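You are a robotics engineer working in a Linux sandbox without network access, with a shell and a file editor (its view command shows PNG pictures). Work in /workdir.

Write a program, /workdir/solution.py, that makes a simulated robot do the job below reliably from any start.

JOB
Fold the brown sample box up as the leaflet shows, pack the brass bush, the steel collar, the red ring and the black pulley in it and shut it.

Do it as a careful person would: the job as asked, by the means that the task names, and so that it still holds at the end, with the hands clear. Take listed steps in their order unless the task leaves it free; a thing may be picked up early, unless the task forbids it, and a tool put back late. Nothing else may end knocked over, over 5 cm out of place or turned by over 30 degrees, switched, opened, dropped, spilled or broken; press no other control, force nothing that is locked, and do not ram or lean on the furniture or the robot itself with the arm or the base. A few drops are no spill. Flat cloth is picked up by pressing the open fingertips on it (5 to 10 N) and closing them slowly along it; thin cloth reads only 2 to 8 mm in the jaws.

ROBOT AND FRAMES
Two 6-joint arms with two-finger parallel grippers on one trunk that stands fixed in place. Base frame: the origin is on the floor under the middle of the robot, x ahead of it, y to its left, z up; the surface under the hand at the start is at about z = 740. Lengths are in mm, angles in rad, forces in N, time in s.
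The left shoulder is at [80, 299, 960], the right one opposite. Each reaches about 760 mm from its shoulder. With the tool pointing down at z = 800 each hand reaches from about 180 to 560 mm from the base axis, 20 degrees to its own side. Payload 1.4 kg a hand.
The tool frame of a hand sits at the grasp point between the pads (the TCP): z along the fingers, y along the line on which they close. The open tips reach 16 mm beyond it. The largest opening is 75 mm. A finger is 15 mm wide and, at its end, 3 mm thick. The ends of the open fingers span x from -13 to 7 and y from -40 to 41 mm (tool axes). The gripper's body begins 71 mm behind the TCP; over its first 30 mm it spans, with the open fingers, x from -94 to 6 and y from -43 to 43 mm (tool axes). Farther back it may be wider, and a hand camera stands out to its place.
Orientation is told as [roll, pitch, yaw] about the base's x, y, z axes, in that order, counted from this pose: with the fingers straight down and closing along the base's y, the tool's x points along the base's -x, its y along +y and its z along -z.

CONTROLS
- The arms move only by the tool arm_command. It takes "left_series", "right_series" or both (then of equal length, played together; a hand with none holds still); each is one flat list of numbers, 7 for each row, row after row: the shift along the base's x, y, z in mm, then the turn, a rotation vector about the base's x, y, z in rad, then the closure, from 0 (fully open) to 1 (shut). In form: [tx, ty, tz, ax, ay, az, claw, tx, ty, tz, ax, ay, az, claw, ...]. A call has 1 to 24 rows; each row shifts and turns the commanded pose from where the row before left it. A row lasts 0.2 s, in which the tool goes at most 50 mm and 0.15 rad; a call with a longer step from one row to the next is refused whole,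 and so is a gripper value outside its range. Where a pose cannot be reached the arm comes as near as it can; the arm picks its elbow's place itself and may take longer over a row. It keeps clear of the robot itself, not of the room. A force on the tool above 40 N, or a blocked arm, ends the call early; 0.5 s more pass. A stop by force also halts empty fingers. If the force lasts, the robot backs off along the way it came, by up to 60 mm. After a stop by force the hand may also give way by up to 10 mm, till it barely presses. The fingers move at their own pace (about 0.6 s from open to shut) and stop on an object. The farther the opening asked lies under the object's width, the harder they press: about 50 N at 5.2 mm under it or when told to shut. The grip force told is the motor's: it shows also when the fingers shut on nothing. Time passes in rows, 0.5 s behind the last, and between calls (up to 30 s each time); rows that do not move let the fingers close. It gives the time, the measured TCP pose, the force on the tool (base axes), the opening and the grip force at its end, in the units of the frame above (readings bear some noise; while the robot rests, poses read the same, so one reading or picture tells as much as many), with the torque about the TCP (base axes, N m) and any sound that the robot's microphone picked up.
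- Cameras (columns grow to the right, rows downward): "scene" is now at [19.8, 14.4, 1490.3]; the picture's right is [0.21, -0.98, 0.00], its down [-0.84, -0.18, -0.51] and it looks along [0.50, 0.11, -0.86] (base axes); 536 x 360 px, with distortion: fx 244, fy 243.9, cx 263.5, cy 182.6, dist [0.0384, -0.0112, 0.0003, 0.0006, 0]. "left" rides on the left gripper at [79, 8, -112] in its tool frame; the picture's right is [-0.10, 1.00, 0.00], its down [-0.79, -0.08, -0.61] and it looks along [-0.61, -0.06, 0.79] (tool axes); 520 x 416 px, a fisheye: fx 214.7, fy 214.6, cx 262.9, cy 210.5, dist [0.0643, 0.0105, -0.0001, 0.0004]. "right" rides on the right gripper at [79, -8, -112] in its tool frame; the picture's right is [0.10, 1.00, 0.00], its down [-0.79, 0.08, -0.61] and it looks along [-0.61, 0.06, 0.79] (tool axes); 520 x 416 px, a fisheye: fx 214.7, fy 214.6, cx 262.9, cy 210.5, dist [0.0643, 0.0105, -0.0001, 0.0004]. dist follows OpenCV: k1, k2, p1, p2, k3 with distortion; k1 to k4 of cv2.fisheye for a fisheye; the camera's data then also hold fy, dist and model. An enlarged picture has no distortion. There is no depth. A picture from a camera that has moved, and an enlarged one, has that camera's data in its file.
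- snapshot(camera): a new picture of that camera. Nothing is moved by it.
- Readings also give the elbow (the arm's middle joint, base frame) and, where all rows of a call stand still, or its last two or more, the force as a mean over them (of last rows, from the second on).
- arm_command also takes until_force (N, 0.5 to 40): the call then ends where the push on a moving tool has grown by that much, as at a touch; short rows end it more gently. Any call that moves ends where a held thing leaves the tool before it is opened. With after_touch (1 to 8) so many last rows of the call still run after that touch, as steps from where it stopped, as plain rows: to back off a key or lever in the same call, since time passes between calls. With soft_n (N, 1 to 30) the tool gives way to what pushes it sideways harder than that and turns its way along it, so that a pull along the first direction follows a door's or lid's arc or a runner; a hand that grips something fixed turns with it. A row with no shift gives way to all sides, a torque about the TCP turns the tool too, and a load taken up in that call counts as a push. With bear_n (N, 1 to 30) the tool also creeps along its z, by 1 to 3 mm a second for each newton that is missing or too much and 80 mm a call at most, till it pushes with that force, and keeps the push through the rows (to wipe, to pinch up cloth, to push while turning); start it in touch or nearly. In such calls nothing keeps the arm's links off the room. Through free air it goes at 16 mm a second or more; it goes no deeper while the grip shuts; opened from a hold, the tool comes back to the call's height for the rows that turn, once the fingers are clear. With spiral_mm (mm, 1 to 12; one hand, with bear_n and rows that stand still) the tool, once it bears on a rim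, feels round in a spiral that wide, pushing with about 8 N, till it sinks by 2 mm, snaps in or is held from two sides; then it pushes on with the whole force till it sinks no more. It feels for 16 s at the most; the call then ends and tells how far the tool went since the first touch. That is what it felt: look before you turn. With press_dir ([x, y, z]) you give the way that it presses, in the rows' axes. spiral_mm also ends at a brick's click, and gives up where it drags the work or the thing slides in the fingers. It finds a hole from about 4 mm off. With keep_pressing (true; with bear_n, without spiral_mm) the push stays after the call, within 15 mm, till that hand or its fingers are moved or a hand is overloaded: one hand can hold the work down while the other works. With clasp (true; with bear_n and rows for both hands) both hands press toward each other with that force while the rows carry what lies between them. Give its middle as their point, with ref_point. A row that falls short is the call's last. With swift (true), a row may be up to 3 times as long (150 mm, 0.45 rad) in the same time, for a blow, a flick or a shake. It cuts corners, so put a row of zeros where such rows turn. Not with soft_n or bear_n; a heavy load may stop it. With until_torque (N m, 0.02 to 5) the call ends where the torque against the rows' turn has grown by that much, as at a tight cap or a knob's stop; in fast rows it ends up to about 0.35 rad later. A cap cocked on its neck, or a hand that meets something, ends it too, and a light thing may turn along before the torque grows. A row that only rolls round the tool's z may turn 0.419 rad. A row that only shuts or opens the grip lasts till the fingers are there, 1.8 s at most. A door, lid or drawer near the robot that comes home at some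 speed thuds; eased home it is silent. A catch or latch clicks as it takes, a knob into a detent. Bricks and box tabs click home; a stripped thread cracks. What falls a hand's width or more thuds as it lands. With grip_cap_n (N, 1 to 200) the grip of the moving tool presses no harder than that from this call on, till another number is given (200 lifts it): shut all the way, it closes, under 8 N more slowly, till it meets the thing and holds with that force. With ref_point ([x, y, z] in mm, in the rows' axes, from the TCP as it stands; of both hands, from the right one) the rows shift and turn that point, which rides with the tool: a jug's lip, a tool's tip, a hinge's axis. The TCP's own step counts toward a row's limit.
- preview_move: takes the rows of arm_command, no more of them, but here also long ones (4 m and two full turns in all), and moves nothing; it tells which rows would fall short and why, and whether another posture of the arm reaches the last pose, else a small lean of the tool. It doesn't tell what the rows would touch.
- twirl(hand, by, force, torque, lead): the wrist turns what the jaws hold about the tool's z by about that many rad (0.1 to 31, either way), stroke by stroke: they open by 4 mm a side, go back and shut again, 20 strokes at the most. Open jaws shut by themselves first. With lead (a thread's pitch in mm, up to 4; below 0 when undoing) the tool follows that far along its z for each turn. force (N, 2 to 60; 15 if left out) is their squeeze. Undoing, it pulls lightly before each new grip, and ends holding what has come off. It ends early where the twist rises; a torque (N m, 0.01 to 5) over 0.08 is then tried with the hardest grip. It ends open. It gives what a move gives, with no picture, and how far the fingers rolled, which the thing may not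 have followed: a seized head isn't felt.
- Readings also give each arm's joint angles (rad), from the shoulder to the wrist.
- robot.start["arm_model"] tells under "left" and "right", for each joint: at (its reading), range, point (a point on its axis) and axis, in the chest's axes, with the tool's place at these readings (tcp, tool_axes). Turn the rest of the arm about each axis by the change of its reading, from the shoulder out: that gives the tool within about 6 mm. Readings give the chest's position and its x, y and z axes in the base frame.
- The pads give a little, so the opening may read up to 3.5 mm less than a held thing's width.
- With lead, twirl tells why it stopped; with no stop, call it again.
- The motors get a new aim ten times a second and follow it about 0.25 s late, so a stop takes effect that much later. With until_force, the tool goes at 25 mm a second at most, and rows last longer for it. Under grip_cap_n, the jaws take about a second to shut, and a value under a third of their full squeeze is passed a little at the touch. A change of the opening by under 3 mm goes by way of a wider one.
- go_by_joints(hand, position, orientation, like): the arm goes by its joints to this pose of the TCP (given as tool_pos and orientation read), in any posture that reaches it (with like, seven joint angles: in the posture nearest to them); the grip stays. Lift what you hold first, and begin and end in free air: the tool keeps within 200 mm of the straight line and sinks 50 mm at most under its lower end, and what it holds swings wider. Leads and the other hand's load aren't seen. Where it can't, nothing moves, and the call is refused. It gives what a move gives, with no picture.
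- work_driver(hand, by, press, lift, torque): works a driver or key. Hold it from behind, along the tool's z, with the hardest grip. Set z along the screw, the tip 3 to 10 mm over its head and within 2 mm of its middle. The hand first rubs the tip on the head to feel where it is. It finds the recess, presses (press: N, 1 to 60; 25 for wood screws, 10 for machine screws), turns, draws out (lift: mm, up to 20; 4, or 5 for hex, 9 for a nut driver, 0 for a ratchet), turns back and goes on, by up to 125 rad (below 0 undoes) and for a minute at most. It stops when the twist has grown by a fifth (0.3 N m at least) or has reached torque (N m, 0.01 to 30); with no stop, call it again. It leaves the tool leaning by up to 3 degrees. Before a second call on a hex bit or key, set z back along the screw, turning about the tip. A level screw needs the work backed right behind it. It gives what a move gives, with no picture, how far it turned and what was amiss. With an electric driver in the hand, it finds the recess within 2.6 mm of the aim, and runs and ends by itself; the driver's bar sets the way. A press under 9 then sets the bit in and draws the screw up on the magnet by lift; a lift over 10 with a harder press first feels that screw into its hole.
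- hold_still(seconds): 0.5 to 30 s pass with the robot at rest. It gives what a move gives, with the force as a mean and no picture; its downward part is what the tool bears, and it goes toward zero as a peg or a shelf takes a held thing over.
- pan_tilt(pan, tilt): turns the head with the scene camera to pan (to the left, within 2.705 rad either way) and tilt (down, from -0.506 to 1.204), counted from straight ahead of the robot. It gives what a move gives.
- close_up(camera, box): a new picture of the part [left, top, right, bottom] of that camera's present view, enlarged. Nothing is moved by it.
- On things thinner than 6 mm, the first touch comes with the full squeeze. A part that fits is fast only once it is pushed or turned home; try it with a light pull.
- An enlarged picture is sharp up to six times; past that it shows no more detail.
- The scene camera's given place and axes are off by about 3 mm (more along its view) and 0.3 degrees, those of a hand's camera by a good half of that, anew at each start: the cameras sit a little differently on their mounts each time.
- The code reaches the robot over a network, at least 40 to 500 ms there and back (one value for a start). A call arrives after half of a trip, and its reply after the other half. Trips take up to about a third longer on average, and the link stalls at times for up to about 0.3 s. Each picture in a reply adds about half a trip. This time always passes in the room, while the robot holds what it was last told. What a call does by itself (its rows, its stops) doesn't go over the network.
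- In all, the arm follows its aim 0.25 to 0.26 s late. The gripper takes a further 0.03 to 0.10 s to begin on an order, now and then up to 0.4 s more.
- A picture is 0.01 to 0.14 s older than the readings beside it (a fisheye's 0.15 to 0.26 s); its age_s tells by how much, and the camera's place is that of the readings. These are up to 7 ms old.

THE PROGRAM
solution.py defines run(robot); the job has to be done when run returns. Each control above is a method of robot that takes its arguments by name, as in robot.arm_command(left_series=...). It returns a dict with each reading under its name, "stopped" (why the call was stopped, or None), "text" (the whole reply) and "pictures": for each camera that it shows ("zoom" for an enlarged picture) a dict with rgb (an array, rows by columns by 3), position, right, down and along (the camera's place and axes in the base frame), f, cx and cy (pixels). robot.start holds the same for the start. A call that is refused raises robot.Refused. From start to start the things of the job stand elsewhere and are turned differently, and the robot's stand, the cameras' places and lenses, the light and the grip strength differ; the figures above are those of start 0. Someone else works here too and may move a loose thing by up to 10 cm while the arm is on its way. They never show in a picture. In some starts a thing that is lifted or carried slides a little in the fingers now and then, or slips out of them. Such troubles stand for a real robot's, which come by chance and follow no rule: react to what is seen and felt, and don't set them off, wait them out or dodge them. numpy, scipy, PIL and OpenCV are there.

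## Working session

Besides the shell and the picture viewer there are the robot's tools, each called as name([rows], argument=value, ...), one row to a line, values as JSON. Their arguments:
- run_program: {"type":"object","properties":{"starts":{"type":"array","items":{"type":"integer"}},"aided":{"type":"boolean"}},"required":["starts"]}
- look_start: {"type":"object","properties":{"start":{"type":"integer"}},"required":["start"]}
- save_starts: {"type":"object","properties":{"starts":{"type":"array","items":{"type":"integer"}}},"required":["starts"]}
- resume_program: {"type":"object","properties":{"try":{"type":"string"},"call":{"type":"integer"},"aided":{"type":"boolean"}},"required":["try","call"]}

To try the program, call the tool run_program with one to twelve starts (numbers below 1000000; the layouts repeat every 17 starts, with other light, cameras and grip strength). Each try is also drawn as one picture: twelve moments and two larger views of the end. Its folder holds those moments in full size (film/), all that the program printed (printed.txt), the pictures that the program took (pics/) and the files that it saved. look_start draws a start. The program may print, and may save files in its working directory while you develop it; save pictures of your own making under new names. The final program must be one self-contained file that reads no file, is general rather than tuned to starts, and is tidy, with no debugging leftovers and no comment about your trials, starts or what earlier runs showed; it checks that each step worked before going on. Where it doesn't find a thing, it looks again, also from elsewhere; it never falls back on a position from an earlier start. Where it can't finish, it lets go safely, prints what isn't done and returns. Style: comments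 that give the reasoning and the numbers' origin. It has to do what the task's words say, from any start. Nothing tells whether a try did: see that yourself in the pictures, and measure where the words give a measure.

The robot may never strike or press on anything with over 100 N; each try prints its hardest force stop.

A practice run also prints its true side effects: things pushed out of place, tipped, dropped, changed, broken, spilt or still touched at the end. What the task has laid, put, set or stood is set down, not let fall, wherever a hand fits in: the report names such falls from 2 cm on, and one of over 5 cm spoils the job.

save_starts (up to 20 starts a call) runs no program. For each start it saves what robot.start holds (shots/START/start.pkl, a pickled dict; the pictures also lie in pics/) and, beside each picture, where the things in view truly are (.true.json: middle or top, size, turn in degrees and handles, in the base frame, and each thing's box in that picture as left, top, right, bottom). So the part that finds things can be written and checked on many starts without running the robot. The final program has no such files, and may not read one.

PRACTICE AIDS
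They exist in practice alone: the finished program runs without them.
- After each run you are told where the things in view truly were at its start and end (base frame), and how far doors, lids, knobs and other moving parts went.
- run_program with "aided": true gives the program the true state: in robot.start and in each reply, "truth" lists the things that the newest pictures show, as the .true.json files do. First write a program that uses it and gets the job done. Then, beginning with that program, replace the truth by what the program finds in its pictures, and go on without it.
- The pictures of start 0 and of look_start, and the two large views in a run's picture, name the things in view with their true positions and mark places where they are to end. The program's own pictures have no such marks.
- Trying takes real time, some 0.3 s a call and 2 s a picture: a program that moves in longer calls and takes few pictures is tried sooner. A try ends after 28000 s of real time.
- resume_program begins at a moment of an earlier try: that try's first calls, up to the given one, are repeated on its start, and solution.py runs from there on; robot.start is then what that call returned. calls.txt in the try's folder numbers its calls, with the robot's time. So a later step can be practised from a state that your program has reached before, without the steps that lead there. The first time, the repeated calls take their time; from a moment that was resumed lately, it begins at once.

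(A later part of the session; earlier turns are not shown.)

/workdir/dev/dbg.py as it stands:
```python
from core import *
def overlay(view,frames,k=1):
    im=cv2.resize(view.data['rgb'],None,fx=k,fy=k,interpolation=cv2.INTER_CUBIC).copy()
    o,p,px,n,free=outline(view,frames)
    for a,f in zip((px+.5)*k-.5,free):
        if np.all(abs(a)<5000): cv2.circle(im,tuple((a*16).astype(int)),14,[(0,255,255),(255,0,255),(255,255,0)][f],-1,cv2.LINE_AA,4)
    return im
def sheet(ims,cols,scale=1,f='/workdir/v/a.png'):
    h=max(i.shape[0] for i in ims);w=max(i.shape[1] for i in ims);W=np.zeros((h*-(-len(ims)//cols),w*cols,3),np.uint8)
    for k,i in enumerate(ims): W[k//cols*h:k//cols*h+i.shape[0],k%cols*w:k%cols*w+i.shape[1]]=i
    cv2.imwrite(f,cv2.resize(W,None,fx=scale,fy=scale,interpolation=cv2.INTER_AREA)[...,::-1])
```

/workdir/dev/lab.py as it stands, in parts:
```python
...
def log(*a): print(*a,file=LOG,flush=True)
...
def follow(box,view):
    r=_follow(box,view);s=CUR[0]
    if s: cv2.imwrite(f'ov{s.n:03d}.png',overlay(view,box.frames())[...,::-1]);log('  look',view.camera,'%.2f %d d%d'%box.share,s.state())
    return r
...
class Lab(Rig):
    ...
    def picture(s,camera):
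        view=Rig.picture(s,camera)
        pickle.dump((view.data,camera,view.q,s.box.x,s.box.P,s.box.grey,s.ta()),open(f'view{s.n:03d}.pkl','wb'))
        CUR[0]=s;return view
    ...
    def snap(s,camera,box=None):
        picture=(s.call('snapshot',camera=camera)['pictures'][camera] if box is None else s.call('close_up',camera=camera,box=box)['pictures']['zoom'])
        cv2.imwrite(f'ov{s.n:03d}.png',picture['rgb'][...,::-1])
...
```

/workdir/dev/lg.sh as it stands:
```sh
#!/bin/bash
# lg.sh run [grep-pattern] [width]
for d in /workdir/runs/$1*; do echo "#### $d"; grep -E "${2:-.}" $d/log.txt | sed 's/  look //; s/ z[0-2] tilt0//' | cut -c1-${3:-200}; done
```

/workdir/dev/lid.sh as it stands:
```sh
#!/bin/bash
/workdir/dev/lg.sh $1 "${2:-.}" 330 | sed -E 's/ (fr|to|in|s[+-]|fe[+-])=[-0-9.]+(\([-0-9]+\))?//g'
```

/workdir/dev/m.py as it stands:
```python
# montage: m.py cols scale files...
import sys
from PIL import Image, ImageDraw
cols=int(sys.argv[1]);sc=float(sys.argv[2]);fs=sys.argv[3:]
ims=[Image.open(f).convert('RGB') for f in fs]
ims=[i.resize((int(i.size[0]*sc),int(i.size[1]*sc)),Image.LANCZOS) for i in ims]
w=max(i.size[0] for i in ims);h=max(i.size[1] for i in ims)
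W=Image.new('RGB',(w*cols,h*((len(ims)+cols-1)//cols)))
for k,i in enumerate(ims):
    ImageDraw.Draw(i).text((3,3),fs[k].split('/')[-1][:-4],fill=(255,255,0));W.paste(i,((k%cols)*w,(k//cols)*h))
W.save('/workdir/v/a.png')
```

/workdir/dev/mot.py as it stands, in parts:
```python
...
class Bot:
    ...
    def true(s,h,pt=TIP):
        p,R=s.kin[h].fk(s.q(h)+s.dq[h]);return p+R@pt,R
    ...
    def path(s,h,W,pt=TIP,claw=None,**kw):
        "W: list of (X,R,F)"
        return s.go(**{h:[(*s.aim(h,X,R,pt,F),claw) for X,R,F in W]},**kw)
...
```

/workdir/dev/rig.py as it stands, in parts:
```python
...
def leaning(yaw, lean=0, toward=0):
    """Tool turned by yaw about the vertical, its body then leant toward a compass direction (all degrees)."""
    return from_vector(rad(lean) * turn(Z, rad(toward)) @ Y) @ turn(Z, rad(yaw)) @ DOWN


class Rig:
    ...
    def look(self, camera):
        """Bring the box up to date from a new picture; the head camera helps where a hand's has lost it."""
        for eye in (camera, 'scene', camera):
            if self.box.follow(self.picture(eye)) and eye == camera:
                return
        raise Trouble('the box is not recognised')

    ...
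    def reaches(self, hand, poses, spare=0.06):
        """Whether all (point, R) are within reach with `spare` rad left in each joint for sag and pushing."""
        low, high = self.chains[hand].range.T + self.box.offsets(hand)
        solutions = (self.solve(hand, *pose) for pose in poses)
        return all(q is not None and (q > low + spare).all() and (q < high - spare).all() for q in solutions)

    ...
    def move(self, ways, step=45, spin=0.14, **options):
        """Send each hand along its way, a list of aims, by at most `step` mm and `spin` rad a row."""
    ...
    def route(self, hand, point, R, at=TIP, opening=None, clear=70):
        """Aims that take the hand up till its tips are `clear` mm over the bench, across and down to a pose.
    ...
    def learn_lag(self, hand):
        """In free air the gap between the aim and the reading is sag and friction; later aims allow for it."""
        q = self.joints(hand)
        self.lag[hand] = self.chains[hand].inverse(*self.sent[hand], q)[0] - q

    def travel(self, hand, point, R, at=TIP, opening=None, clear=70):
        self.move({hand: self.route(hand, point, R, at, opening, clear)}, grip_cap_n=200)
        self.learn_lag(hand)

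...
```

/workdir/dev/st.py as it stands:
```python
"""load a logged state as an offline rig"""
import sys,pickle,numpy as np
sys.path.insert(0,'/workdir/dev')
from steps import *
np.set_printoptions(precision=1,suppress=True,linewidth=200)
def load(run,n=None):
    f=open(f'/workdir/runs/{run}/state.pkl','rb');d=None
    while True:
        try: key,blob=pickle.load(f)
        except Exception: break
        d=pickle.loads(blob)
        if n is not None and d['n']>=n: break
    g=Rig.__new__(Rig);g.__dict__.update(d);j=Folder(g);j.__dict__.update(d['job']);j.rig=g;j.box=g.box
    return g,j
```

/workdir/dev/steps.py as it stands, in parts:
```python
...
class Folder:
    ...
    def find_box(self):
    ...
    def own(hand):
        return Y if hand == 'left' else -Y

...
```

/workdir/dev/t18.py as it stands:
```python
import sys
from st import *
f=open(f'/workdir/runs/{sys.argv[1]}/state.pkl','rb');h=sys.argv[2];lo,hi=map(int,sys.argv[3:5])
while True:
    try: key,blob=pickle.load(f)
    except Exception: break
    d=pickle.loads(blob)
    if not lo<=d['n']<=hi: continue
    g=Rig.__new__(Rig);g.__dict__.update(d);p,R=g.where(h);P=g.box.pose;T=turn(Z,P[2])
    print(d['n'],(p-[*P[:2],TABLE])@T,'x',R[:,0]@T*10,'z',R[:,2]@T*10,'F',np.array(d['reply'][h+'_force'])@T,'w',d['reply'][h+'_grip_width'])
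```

```bash
cd /workdir; ls runs | tail -8; dev/lid.sh 072 | tail -60; cd dev; python3 t18.py 072_start1 left 447 500 | head -60
```

```text
065_start1
066_start1
067_start1
068_start1
069_start1
070_start1
071_start1
072_start1
resumed 0.0 /workdir/runs/071_start1/state.pkl call 449
left 0.99 106 d0 #454 t724 box 387,1,183 (true 388,0,184) ba=90(90) li=42(42) fl=81(80) be+=90(90) w+=81(78) be-=90(90) w-=80(78)
    458 wing- eased 7.0 lid w0.0 g43 F [-0.4 -1.6  5.4] M [ 0.5  0.3 -0.3] li=41.8 fl=79.7 w+=77.6 ba=90.5 w-=77.5 be+=90.0 be-=90.0
    460 sunk [-0.4  2.3] lid w0.0 g43 F [-1.2 -0.9  6.2] M [ 0.3  0.  -0.1] li=41.8 fl=79.7 w+=77.5 ba=90.5 w-=77.2 be+=90.1 be-=90.1
left 0.90 170 d133 #465 t737 box 387,2,183 (true 388,1,183) ba=91(90) li=42(42) fl=81(80) be+=90(90) w+=81(77) be-=90(90) w-=80(76)
    469 wing+ eased 7.0 lid w0.0 g43 F [ 0.6 -2.2  5. ] M [ 0.1 -0.1 -0.1] li=42.0 fl=79.6 w+=85.5 ba=90.5 w-=75.5 be+=90.0 be-=90.0
    471 sunk [-1.6  6.7] lid w0.0 g43 F [ 1.5 -0.9  5.9] M [ 0.4  0.2 -0.5] li=42.1 fl=79.6 w+=85.6 ba=90.5 w-=75.5 be+=90.0 be-=90.0
    473 wing+ eased 5.0 lid w0.0 g43 F [ 1.4 -1.4  3.9] M [ 0.2  0.2 -0.5] li=41.9 fl=79.6 w+=85.7 ba=90.5 w-=75.5 be+=90.0 be-=90.0
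    475 sunk [-1.6  7.4] lid w0.0 g44 F [ 0.9 -2.4  6.7] M [ 0.3 -0.2  0.3] li=42.0 fl=79.6 w+=85.9 ba=90.5 w-=75.4 be+=90.0 be-=90.0
    477 wing+ eased 3.5 lid w0.0 g44 F [ 1.4 -0.6  1.2] M [-0.3 -0.5 -0.1] li=41.5 fl=79.6 w+=85.9 ba=90.5 w-=75.5 be+=90.0 be-=90.0
    479 sunk [-2.5  9.2] lid w0.0 g43 F [ 0.9 -1.5  5.2] M [0.2 0.4 0.1] li=42.0 fl=79.6 w+=85.9 ba=90.5 w-=75.3 be+=90.0 be-=90.0
    481 wing+ eased 2.0 lid w0.0 g44 F [-3.1 -0.9  0.3] M [-0.2 -0.3 -0.5] li=39.6 fl=79.6 w+=85.6 ba=90.5 w-=75.3 be+=90.0 be-=90.0
    483 sunk [-3.  14.8] lid w0.0 g44 F [ 2.7 -1.8  3.6] M [0.4 0.1 0.4] li=41.9 fl=79.6 w+=85.9 ba=90.5 w-=75.1 be+=90.0 be-=90.0
left 0.94 87 d0 #488 t760 box 389,6,184 (true 395,13,185) ba=91(90) li=42(42) fl=80(80) be+=90(90) w+=81(81) be-=90(90) w-=79(75)
    492 wing- eased 7.0 lid w0.0 g43 F [-0.9 -2.   6.3] M [ 0.5 -0.4  0.3] li=41.7 fl=79.6 w+=81.1 ba=90.5 w-=75.3 be+=90.0 be-=90.0
    494 sunk [-0.2  2.8] lid w0.0 g44 F [-1.  -1.8  7.4] M [ 0.5 -0.3 -0.4] li=41.7 fl=79.6 w+=81.1 ba=90.5 w-=75.3 be+=90.0 be-=90.0
    496 wing- eased 5.0 lid w0.0 g43 F [-2.3 -2.3  4. ] M [ 0.2 -0.1  0.1] li=41.7 fl=79.6 w+=81.0 ba=90.5 w-=75.3 be+=90.0 be-=90.0
    498 sunk [-0.5  2.7] lid w0.0 g43 F [ 1.1 -3.   8.4] M [ 0.3 -0.1  0. ] li=41.7 fl=79.6 w+=81.0 ba=90.5 w-=75.3 be+=90.0 be-=90.0
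    500 wing- eased 3.5 lid w0.0 g44 F [ 0.1 -1.2  3.5] M [ 0.4 -0.4  0.2] li=41.6 fl=79.6 w+=80.9 ba=90.5 w-=75.3 be+=90.0 be-=90.0
    502 sunk [-0.3  3. ] lid w0.0 g43 F [ 0.8 -2.3  8.6] M [0.  0.3 0. ] li=41.6 fl=79.6 w+=80.9 ba=90.5 w-=75.3 be+=90.0 be-=90.0
    504 wing- eased 2.0 lid w0.0 g43 F [-0.7 -1.4  1.5] M [ 0.1 -0.1  0. ] li=41.5 fl=79.6 w+=80.8 ba=90.5 w-=75.3 be+=90.0 be-=90.0
    506 sunk [-0.4  3.1] lid w0.0 g43 F [ 0.7 -3.1  8.7] M [0.4 0.2 0.1] li=41.6 fl=79.6 w+=80.7 ba=90.5 w-=75.2 be+=90.0 be-=90.0
left 0.94 156 d0 #511 t782 box 390,7,184 (true 398,16,183) ba=91(90) li=42(42) fl=81(80) be+=90(90) w+=81(82) be-=90(90) w-=79(64)
    515 wing+ eased 7.0 lid w0.0 g43 F [ 1.2 -1.2  4.5] M [ 0.3  0.1 -0.1] li=42.7 fl=79.6 w+=92.8 ba=90.5 w-=63.3 be+=90.0 be-=90.0
    517 sunk [-1.1  5.1] lid w0.0 g44 F [-0.5 -1.9  5.8] M [ 0.6  0.  -0.5] li=43.0 fl=79.6 w+=92.8 ba=90.5 w-=62.7 be+=90.0 be-=90.0
    519 wing+ eased 5.0 lid w0.0 g43 F [ 0.9 -1.4  3.9] M [ 0.3 -0.1  0.2] li=43.1 fl=79.6 w+=92.9 ba=90.5 w-=62.0 be+=90.0 be-=90.0
    521 sunk [-1.1  5.9] lid w0.0 g43 F [-0.8 -1.1  6.1] M [ 0.1  0.  -0.3] li=43.3 fl=79.6 w+=92.9 ba=90.5 w-=61.2 be+=90.0 be-=90.0
    523 wing+ eased 3.5 lid w0.0 g43 F [ 0.7 -0.3  1.1] M [ 0.2 -0.1 -0.2] li=42.6 fl=79.6 w+=92.0 ba=90.5 w-=62.4 be+=90.0 be-=90.0
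    525 sunk [-0.5  6.8] lid w0.0 g44 F [ 0.5 -2.   6.4] M [ 0.4 -0.1 -0.3] li=43.2 fl=79.6 w+=92.0 ba=90.5 w-=61.8 be+=90.0 be-=90.0
    527 wing+ eased 2.0 lid w0.0 g43 F [-0.6 -1.2 -0.4] M [ 0.1 -0.2  0.2] li=42.5 fl=79.6 w+=91.5 ba=90.5 w-=62.8 be+=90.0 be-=90.0
    529 sunk [-0.2  7.5] lid w0.0 g43 F [ 1.1 -1.4  5.3] M [0.6 0.1 0. ] li=43.0 fl=79.6 w+=91.4 ba=90.5 w-=62.3 be+=90.0 be-=90.0
left 0.86 72 d133 #534 t804 box 408,23,184 (true 401,22,182) ba=89(90) li=45(44) fl=84(80) be+=90(90) w+=81(84) be-=90(90) w-=82(59)
    538 wing- eased 7.0 lid w0.0 g43 F [-1.2 -1.2  5.1] M [ 0.4 -0.1 -0.4] li=44.3 fl=79.6 w+=83.8 ba=90.5 w-=56.7 be+=90.0 be-=90.0
    540 sunk [0.3 3. ] lid w0.0 g44 F [-0.9 -1.5  5.9] M [ 0.7 -0.1  0.3] li=44.3 fl=79.6 w+=83.8 ba=90.5 w-=56.5 be+=90.0 be-=90.0
    542 wing- eased 5.0 lid w0.0 g43 F [-1.8 -2.7  4.4] M [ 0.5 -0.4 -0.3] li=44.4 fl=79.6 w+=83.9 ba=90.5 w-=56.4 be+=90.0 be-=90.0
    544 sunk [0.3 3.6] lid w0.0 g43 F [ 0.8 -2.3  7.3] M [ 0.6 -0.1  0.2] li=44.5 fl=79.6 w+=83.9 ba=90.5 w-=56.1 be+=90.0 be-=90.0
    546 wing- eased 3.5 lid w0.0 g43 F [ 0.8 -1.3  4. ] M [ 0.1  0.  -0.2] li=44.5 fl=79.6 w+=83.9 ba=90.5 w-=56.1 be+=90.0 be-=90.0
    548 sunk [0.3 3.8] lid w0.0 g43 F [ 0.5 -1.5  7.4] M [ 0.4 -0.4 -0.3] li=44.5 fl=79.6 w+=83.9 ba=90.5 w-=56.0 be+=90.0 be-=90.0
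    550 wing- eased 2.0 lid w0.0 g43 F [-0.4 -0.9  1.7] M [ 0.3 -0.2  0.2] li=44.6 fl=79.6 w+=83.9 ba=90.5 w-=55.9 be+=90.0 be-=90.0
    552 sunk [0.5 3.7] lid w0.0 g44 F [-0.3 -2.   6.3] M [0.3 0.1 0.3] li=44.6 fl=79.6 w+=83.9 ba=90.5 w-=55.9 be+=90.0 be-=90.0
left 0.89 157 d133 #557 t827 box 401,24,181 (true 402,22,181) ba=92(90) li=47(48) fl=81(80) be+=90(90) w+=86(85) be-=90(90) w-=48(49)
    561 wing+ eased 7.0 lid w0.0 g44 F [ 0.5 -1.4  3.2] M [ 0.5  0.2 -0.1] li=47.9 fl=79.6 w+=95.7 ba=90.5 w-=49.1 be+=90.0 be-=90.0
    563 sunk [-0.5  4.4] lid w0.0 g44 F [-1.7 -2.3  6.4] M [-0.1  0.1  0.5] li=48.5 fl=79.6 w+=95.9 ba=90.5 w-=48.3 be+=90.0 be-=90.0
    565 wing+ eased 5.0 lid w0.0 g44 F [ 0.6 -0.9  2.8] M [ 0.5 -0.1  0.1] li=48.5 fl=79.6 w+=95.6 ba=90.5 w-=47.9 be+=90.0 be-=90.0
    567 sunk [-0.1  4.5] lid w0.0 g43 F [ 0.  -1.3  6.1] M [ 0.2 -0.3 -0.1] li=48.9 fl=79.6 w+=95.6 ba=90.5 w-=47.4 be+=90.0 be-=90.0
    569 wing+ eased 3.5 lid w0.0 g44 F [ 1.1 -1.3  2.4] M [0.3 0.  0. ] li=49.1 fl=79.6 w+=95.7 ba=90.5 w-=46.9 be+=90.0 be-=90.0
    571 sunk [0.1 5.1] lid w0.0 g44 F [-1.9 -1.6  5.9] M [ 0.3 -0.6  0. ] li=49.4 fl=79.6 w+=95.7 ba=90.5 w-=46.4 be+=90.0 be-=90.0
    573 wing+ eased 2.0 lid w0.0 g43 F [-0.5  0.1  0.7] M [-0.3 -0.1  0.1] li=48.5 fl=79.6 w+=94.3 ba=90.4 w-=47.5 be+=89.9 be-=89.9
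    575 sunk [0.6 5. ] lid w0.0 g43 F [-3.2 -1.8  4.8] M [ 0.1 -0.5  0.2] li=48.9 fl=79.6 w+=94.3 ba=90.5 w-=47.4 be+=90.0 be-=90.0
Traceback (most recent call last):
  File "/workdir/dev/lab.py", line 73, in run
    try: f(g,job)
  File "solution.py", line 7, in run
    j.shut3()
  File "/workdir/dev/steps.py", line 596, in shut3
    self.tuck_wings()
  File "/workdir/dev/steps.py", line 588, in tuck_wings
    raise Trouble('the wings do not go into the box')
rig.Trouble: the wings do not go into the box
END #577 t845 box 401,24,181 (true 405,25,180) ba=92(90) li=47(49) fl=81(80) be+=90(90) w+=86(85) be-=90(90) w-=48(47)
449 [ -0.8 -71.8  47.8] x [10.  0. -0.] z [-0.   7.5 -6.6] F [ 0.2 -0.1  0.7] w 26.5
450 [ -0.7 -71.7  48. ] x [10.  0. -0.] z [-0.   7.5 -6.6] F [ 0.6 -0.3 -0.6] w 26.5
451 [   3.2 -114.7  102.7] x [10.  -0.   0.1] z [ 0.1  7.6 -6.5] F [-0.5  0.7  0.2] w 0.0
452 [   3.3 -114.6  102.5] x [10.  -0.   0.1] z [ 0.1  7.6 -6.5] F [-1.7  0.  -0.6] w 0.0
453 [-118.4  -35.9   95.9] x [10.  -0.   0.1] z [ 0.1  7.6 -6.5] F [ 0.4 -0.4  0.8] w 0.0
454 [-116.1  -35.    94.8] x [10.   0.   0.1] z [ 0.1  7.6 -6.5] F [ 0.4 -0.4  0.8] w 0.0
455 [-115.7  -15.9   91.2] x [10.   0.1 -0.1] z [-0.1  7.7 -6.4] F [ 0.   0.  -0.4] w 0.0
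456 [-86.9 -15.4  82.6] x [10.  -0.   0.3] z [ 0.2  7.6 -6.5] F [-2.   0.2 -0.8] w 0.0
457 [-86.9 -15.5  82.4] x [10.  -0.   0.3] z [ 0.2  7.6 -6.5] F [-0.5  0.  -0.3] w 0.0
458 [-86.9 -15.5  82.4] x [10.  -0.   0.3] z [ 0.2  7.6 -6.5] F [-0.5  0.  -0.3] w 0.0
459 [-86.8 -15.5  82.4] x [10.  -0.   0.3] z [ 0.2  7.6 -6.5] F [-1.   0.5  0.1] w 0.0
460 [-86.8 -15.5  82.4] x [10.  -0.   0.3] z [ 0.2  7.6 -6.5] F [-1.   0.5  0.1] w 0.0
461 [-102.   -17.    83.1] x [10.   0.   0.3] z [ 0.2  7.5 -6.6] F [ 4.4 -0.8 -0.7] w 0.0
462 [-115.7  -99.7  108.9] x [10.   0.   0.1] z [ 0.1  7.6 -6.5] F [-0.5  0.  -0.7] w 0.0
463 [-115.6  -99.6  108.6] x [10.   0.   0.2] z [ 0.1  7.6 -6.5] F [-1.  -0.2 -1.1] w 0.0
464 [114.5 -37.9  96.6] x [-1.7 -8.7 -4.6] z [-3.   4.9 -8.2] F [ 1.5 -3.  -0.3] w 0.0
465 [113.1 -36.9  97.2] x [-1.6 -8.7 -4.6] z [-3.1  4.9 -8.2] F [ 1.5 -3.  -0.3] w 0.0
466 [107.4 -17.7  92. ] x [-1.6 -8.7 -4.7] z [-3.   5.  -8.1] F [ 0.9 -2.2  0.7] w 0.0
467 [ 85.6 -17.6  91. ] x [-1.6 -8.7 -4.6] z [-3.1  4.9 -8.1] F [ 0.3 -0.3 -0.3] w 0.0
468 [ 85.6 -17.6  91. ] x [-1.6 -8.7 -4.6] z [-3.1  4.9 -8.1] F [ 1.2 -0.8 -0.5] w 0.0
469 [ 85.6 -17.6  91. ] x [-1.6 -8.7 -4.6] z [-3.1  4.9 -8.1] F [ 1.2 -0.8 -0.5] w 0.0
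470 [ 85.5 -17.6  91. ] x [-1.6 -8.7 -4.6] z [-3.1  4.9 -8.1] F [ 1.  -0.1 -1.1] w 0.0
471 [ 85.5 -17.6  91. ] x [-1.6 -8.7 -4.6] z [-3.1  4.9 -8.1] F [ 1.  -0.1 -1.1] w 0.0
472 [ 85.4 -17.4  91.1] x [-1.6 -8.7 -4.6] z [-3.1  4.9 -8.1] F [0.5 0.1 0. ] w 0.0
473 [ 85.4 -17.4  91.1] x [-1.6 -8.7 -4.6] z [-3.1  4.9 -8.1] F [0.5 0.1 0. ] w 0.0
474 [ 85.3 -17.5  91.2] x [-1.6 -8.7 -4.6] z [-3.1  4.9 -8.1] F [ 1.1  0.8 -0.3] w 0.0
475 [ 85.3 -17.5  91.2] x [-1.6 -8.7 -4.6] z [-3.1  4.9 -8.1] F [ 1.1  0.8 -0.3] w 0.0
476 [ 85.2 -17.4  91.2] x [-1.6 -8.7 -4.6] z [-3.1  4.9 -8.1] F [ 2.2 -1.1 -0.5] w 0.0
477 [ 85.2 -17.4  91.2] x [-1.6 -8.7 -4.6] z [-3.1  4.9 -8.1] F [ 2.2 -1.1 -0.5] w 0.0
478 [ 85.  -17.5  91.3] x [-1.6 -8.7 -4.6] z [-3.1  4.9 -8.1] F [ 0.4 -0.4  0.2] w 0.0
479 [ 85.  -17.5  91.3] x [-1.6 -8.7 -4.6] z [-3.1  4.9 -8.1] F [ 0.4 -0.4  0.2] w 0.0
480 [ 84.5 -16.8  91.5] x [-1.6 -8.7 -4.6] z [-3.1  4.9 -8.1] F [ 1.1 -1.1 -0.8] w 0.0
481 [ 84.5 -16.8  91.5] x [-1.6 -8.7 -4.6] z [-3.1  4.9 -8.1] F [ 1.1 -1.1 -0.8] w 0.0
482 [ 84.3 -16.8  91.6] x [-1.6 -8.7 -4.6] z [-3.1  4.9 -8.1] F [ 1.4 -1.3  0.4] w 0.0
483 [ 84.3 -16.8  91.6] x [-1.6 -8.7 -4.6] z [-3.1  4.9 -8.1] F [ 1.4 -1.3  0.4] w 0.0
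484 [103.9 -14.7  90.4] x [-1.7 -8.7 -4.7] z [-3.   5.  -8.1] F [-0.3  0.2  0.3] w 0.0
485 [112.6 -97.8 121.6] x [-1.7 -8.6 -4.8] z [-3.   5.1 -8.1] F [-0.7  0.6  0. ] w 0.0
486 [112.4 -97.9 121.6] x [-1.7 -8.6 -4.8] z [-3.   5.1 -8.1] F [ 0.5 -0.1  0.2] w 0.0
487 [-116.1  -32.9   98.2] x [10.  -0.  -0.1] z [-0.   7.7 -6.4] F [ 2.  -0.8  0.5] w 0.0
488 [-106.2  -17.5   98.8] x [10.  -0.4 -0. ] z [ 0.3  7.8 -6.3] F [ 1.9 -0.8  0.5] w 0.0
489 [-114.5  -14.6   90.7] x [10.  -0.1  0. ] z [ 0.1  7.7 -6.4] F [-1.6  0.3 -0.2] w 0.0
490 [-85.8 -15.6  81.5] x [10.  -0.1  0.4] z [ 0.4  7.6 -6.5] F [-3.4 -0.3 -0.6] w 0.0
491 [-85.8 -15.8  81. ] x [10.  -0.1  0.4] z [ 0.4  7.6 -6.5] F [-1.7 -1.5 -0.7] w 0.0
492 [-85.8 -15.8  81. ] x [10.  -0.1  0.4] z [ 0.4  7.6 -6.5] F [-1.7 -1.5 -0.7] w 0.0
493 [-85.7 -15.8  81. ] x [10.  -0.1  0.4] z [ 0.4  7.6 -6.5] F [-1.3 -0.8 -1.1] w 0.0
494 [-85.7 -15.8  81. ] x [10.  -0.1  0.4] z [ 0.4  7.6 -6.5] F [-1.3 -0.8 -1.1] w 0.0
495 [-85.7 -15.8  81. ] x [10.  -0.1  0.4] z [ 0.4  7.6 -6.5] F [-0.6 -0.1 -0.2] w 0.0
496 [-85.7 -15.8  81. ] x [10.  -0.1  0.4] z [ 0.4  7.6 -6.5] F [-0.6 -0.1 -0.2] w 0.0
497 [-85.6 -15.7  81. ] x [10.  -0.1  0.4] z [ 0.4  7.6 -6.5] F [-1.2 -1.7 -1.2] w 0.0
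498 [-85.6 -15.7  81. ] x [10.  -0.1  0.4] z [ 0.4  7.6 -6.5] F [-1.2 -1.7 -1.2] w 0.0
499 [-85.5 -15.7  81. ] x [10.  -0.1  0.4] z [ 0.4  7.6 -6.5] F [ 0.1 -1.5  0.6] w 0.0
500 [-85.5 -15.7  81. ] x [10.  -0.1  0.4] z [ 0.4  7.6 -6.5] F [ 0.1 -1.5  0.6] w 0.0
```

View /workdir/v/a.png

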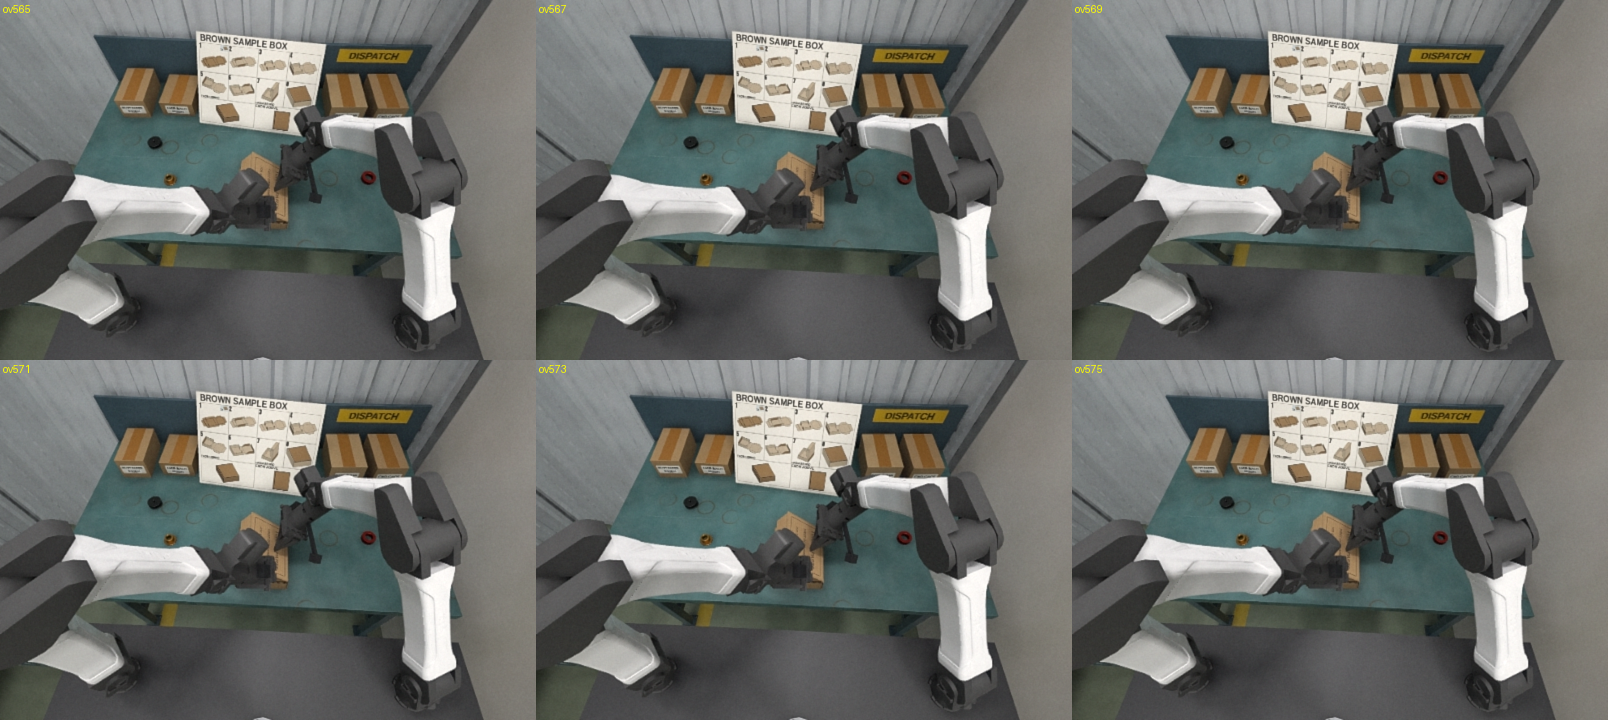

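```bash
cd /workdir
ls shots | head -30; ls shots/0 shots/0/pics; python3 - <<'E'
import json,glob
for s in range(17):
    fs=glob.glob(f'/workdir/shots/{s}/pics/*scene.true.json')
    T=json.load(open(fs[0]))
    if s==0:
        for t in (T if isinstance(T,list) else T['things']): 
            if not t['name'].startswith('brown sample box '): print(t)
    T=T if isinstance(T,list) else T['things']
    o=f'{s:2d} '
    for n in ('brown sample box','brass bush','black pulley','steel collar','red ring'):
        t=[t for t in T if t['name']==n]
        o+=f" {n.split()[-1]} "+(f"({t[0]['centre'][0]:.0f},{t[0]['centre'][1]:.0f}"+(f",{t[0]['yaw']:.0f})" if 'box' in n else ')') if t else 'unseen')
    print(o, [t['name'] for t in T if not t['name'].startswith(('brown sample box','brass bush','black pulley','steel collar','red ring'))])
E
```

```text
0
1
10
11
12
13
14
15
16
2
3
4
5
6
7
8
9
shots/0:
pics
start.pkl

shots/0/pics:
000_left.json
000_left.png
000_left.true.json
000_right.json
000_right.png
000_right.true.json
000_scene.json
000_scene.png
000_scene.true.json
{'name': 'brown sample box', 'centre': [463.0, 143.0, 741.0], 'size': [183.0, 153.0, 3.0], 'yaw': 170.0, 'tilt': 0, 'foot_top_z': [740.0, 743.0], 'box': [223, 153, 281, 207]}
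{'name': 'brass bush', 'centre': [308.0, 502.0, 750.0], 'size': [42.0, 42.0, 20.0], 'yaw': 49.0, 'tilt': 0, 'foot_top_z': [740.0, 760.0], 'box': [134, 191, 147, 202]}
{'name': 'steel collar', 'centre': [524.0, -161.0, 748.0], 'size': [40.0, 40.0, 17.0], 'yaw': 71.0, 'tilt': 0, 'foot_top_z': [740.0, 757.0]}
{'name': 'red ring', 'centre': [423.0, -233.0, 749.0], 'size': [46.0, 46.0, 18.0], 'yaw': 56.0, 'tilt': 0, 'foot_top_z': [740.0, 758.0], 'box': [353, 200, 368, 214]}
{'name': 'black pulley', 'centre': [324.0, 431.0, 749.0], 'size': [48.0, 48.0, 18.0], 'yaw': 2.0, 'tilt': 0, 'foot_top_z': [740.0, 758.0], 'box': [153, 187, 169, 203]}
 0  box (463,143,170) bush (308,502) pulley (324,431) collar (524,-161) ring (423,-233) []
 1  box (422,85,154) bush (466,335) pulley (615,423) collar (650,-270) ring (504,-323) []
 2  box (332,170,169) bush (294,462) pulley (521,478) collar (545,-202) ring (296,-292) []
 3  box (319,78,155) bush (469,348) pulley (241,292) collar (480,-337) ring (454,-105) []
 4  box (420,141,160) bush (537,473) pulley (430,438) collar (467,-186) ring (365,-230) []
 5  box (451,-155,-14) bush (575,259) pulley (490,239) collar (345,-394) ring (648,-283) []
 6  box (472,-99,176) bush (430,256) pulley (582,360) collar (669,-344) ring (498,-455) []
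 7  box (399,-6,162) bush (635,208) pulley (450,275) collar (315,-366) ring (278,-453) []
 8  box (317,218,179) bush (292,491) pulley (549,380) collar (443,-172) ring (325,-188) []
 9  box (445,135,178) bush (498,405) pulley (575,349) collar (605,-277) ring (363,-305) []
10  box (325,171,160) bush (602,380) pulley (412,460) collar (348,-210) ring (425,-268) []
11  box (439,-64,21) bush (475,361) pulley (552,215) collar (533,-351) ring (325,-337) []
12  box (492,115,167) bush unseen pulley (354,354) collar (492,-300) ring (340,-250) []
13  box (436,118,173) bush (571,396) pulley (316,464) collar (401,-210) ring (431,-289) []
14  box (423,72,-178) bush (537,364) pulley (382,372) collar (529,-229) ring (476,-354) []
15  box (485,173,-175) bush (681,447) pulley (592,480) collar (643,-302) ring (458,-229) []
16  box (337,34,156) bush (426,267) pulley (232,271) collar (414,-435) ring (373,-348) []
```

```bash
cd /workdir; python3 dev/m.py 3 1 $(for s in 0 2 3 5 6 7 10 12 15; do echo shots/$s/pics/000_scene.png; done)
```

```text
(no output)
```

View /workdir/v/a.png

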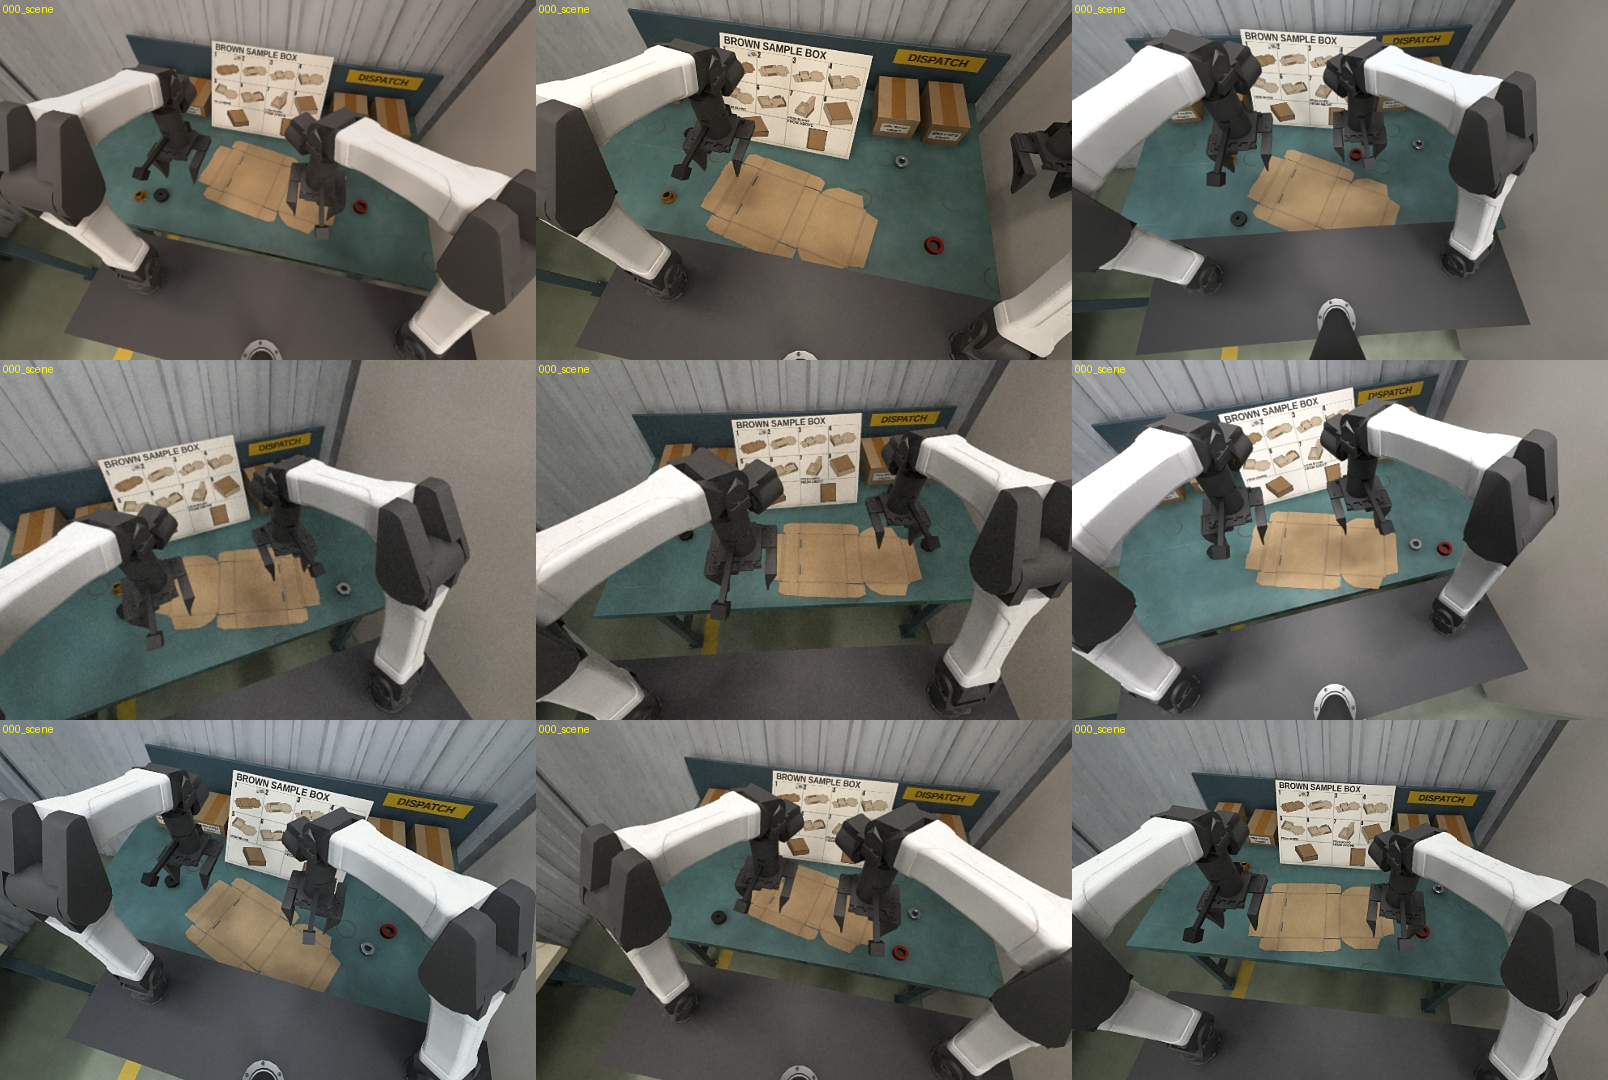

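```bash
cd /workdir; python3 dev/m.py 4 0.8 $(for s in 0 3 5 10 13 15; do echo shots/$s/pics/000_left.png shots/$s/pics/000_right.png; done)
```

```text
(no output)
```

View /workdir/v/a.png

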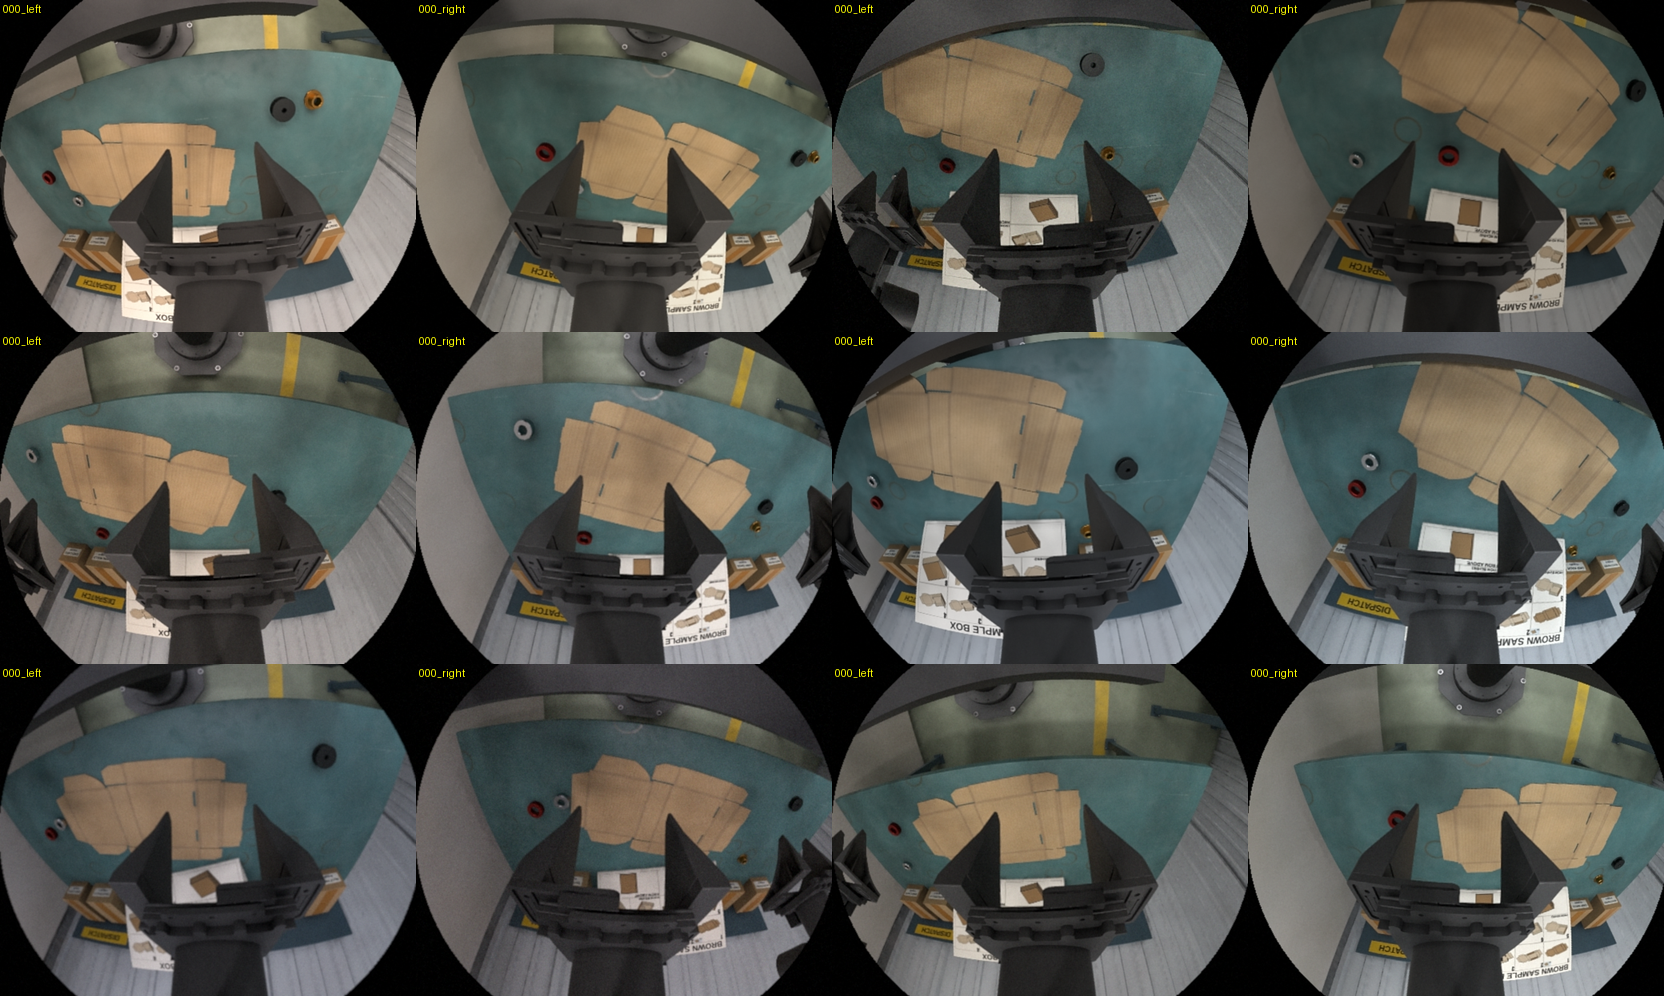

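```bash
cd /workdir; cat > solution.py <<'E'
import sys
sys.path.insert(0,'/workdir/dev')
from lab import *
from steps import *
@guarded
def run(g,j):
    j.find_box()
    log('edge',j.edge)
    g.move({h:g.route(h,340*X+300*j.own(h)+910*Z,leaning(0,40,180),clear=150) for h in HANDS})
    for h in HANDS: g.learn_lag(h)
    for c in ('scene','left','right'): g.look(c)
    for n in ('brass bush','black pulley','steel collar','red ring'):
        if n not in g.truth: continue
        p=np.array(g.truth[n]['centre']);h='left' if p[1]>0 else 'right'
        d=p[:2]-[60,300*np.sign(p[1])];yaw=deg(np.arctan2(d[1],d[0]))
        for lean in (10,20,30,40,45):
            R=leaning(yaw,lean,yaw+180)
            if g.reaches(h,[(np.r_[p[:2],745],R),(np.r_[p[:2],810],R)]): break
        log(n,p,'lean',lean,'r',np.hypot(*d))
        g.travel(h,np.r_[p[:2],800],R,opening=75,clear=90)
        v=g.picture(h);g.box.follow(v)
        g.snap(h,[180,110,340,238])
E
```

```text
(no output)
```

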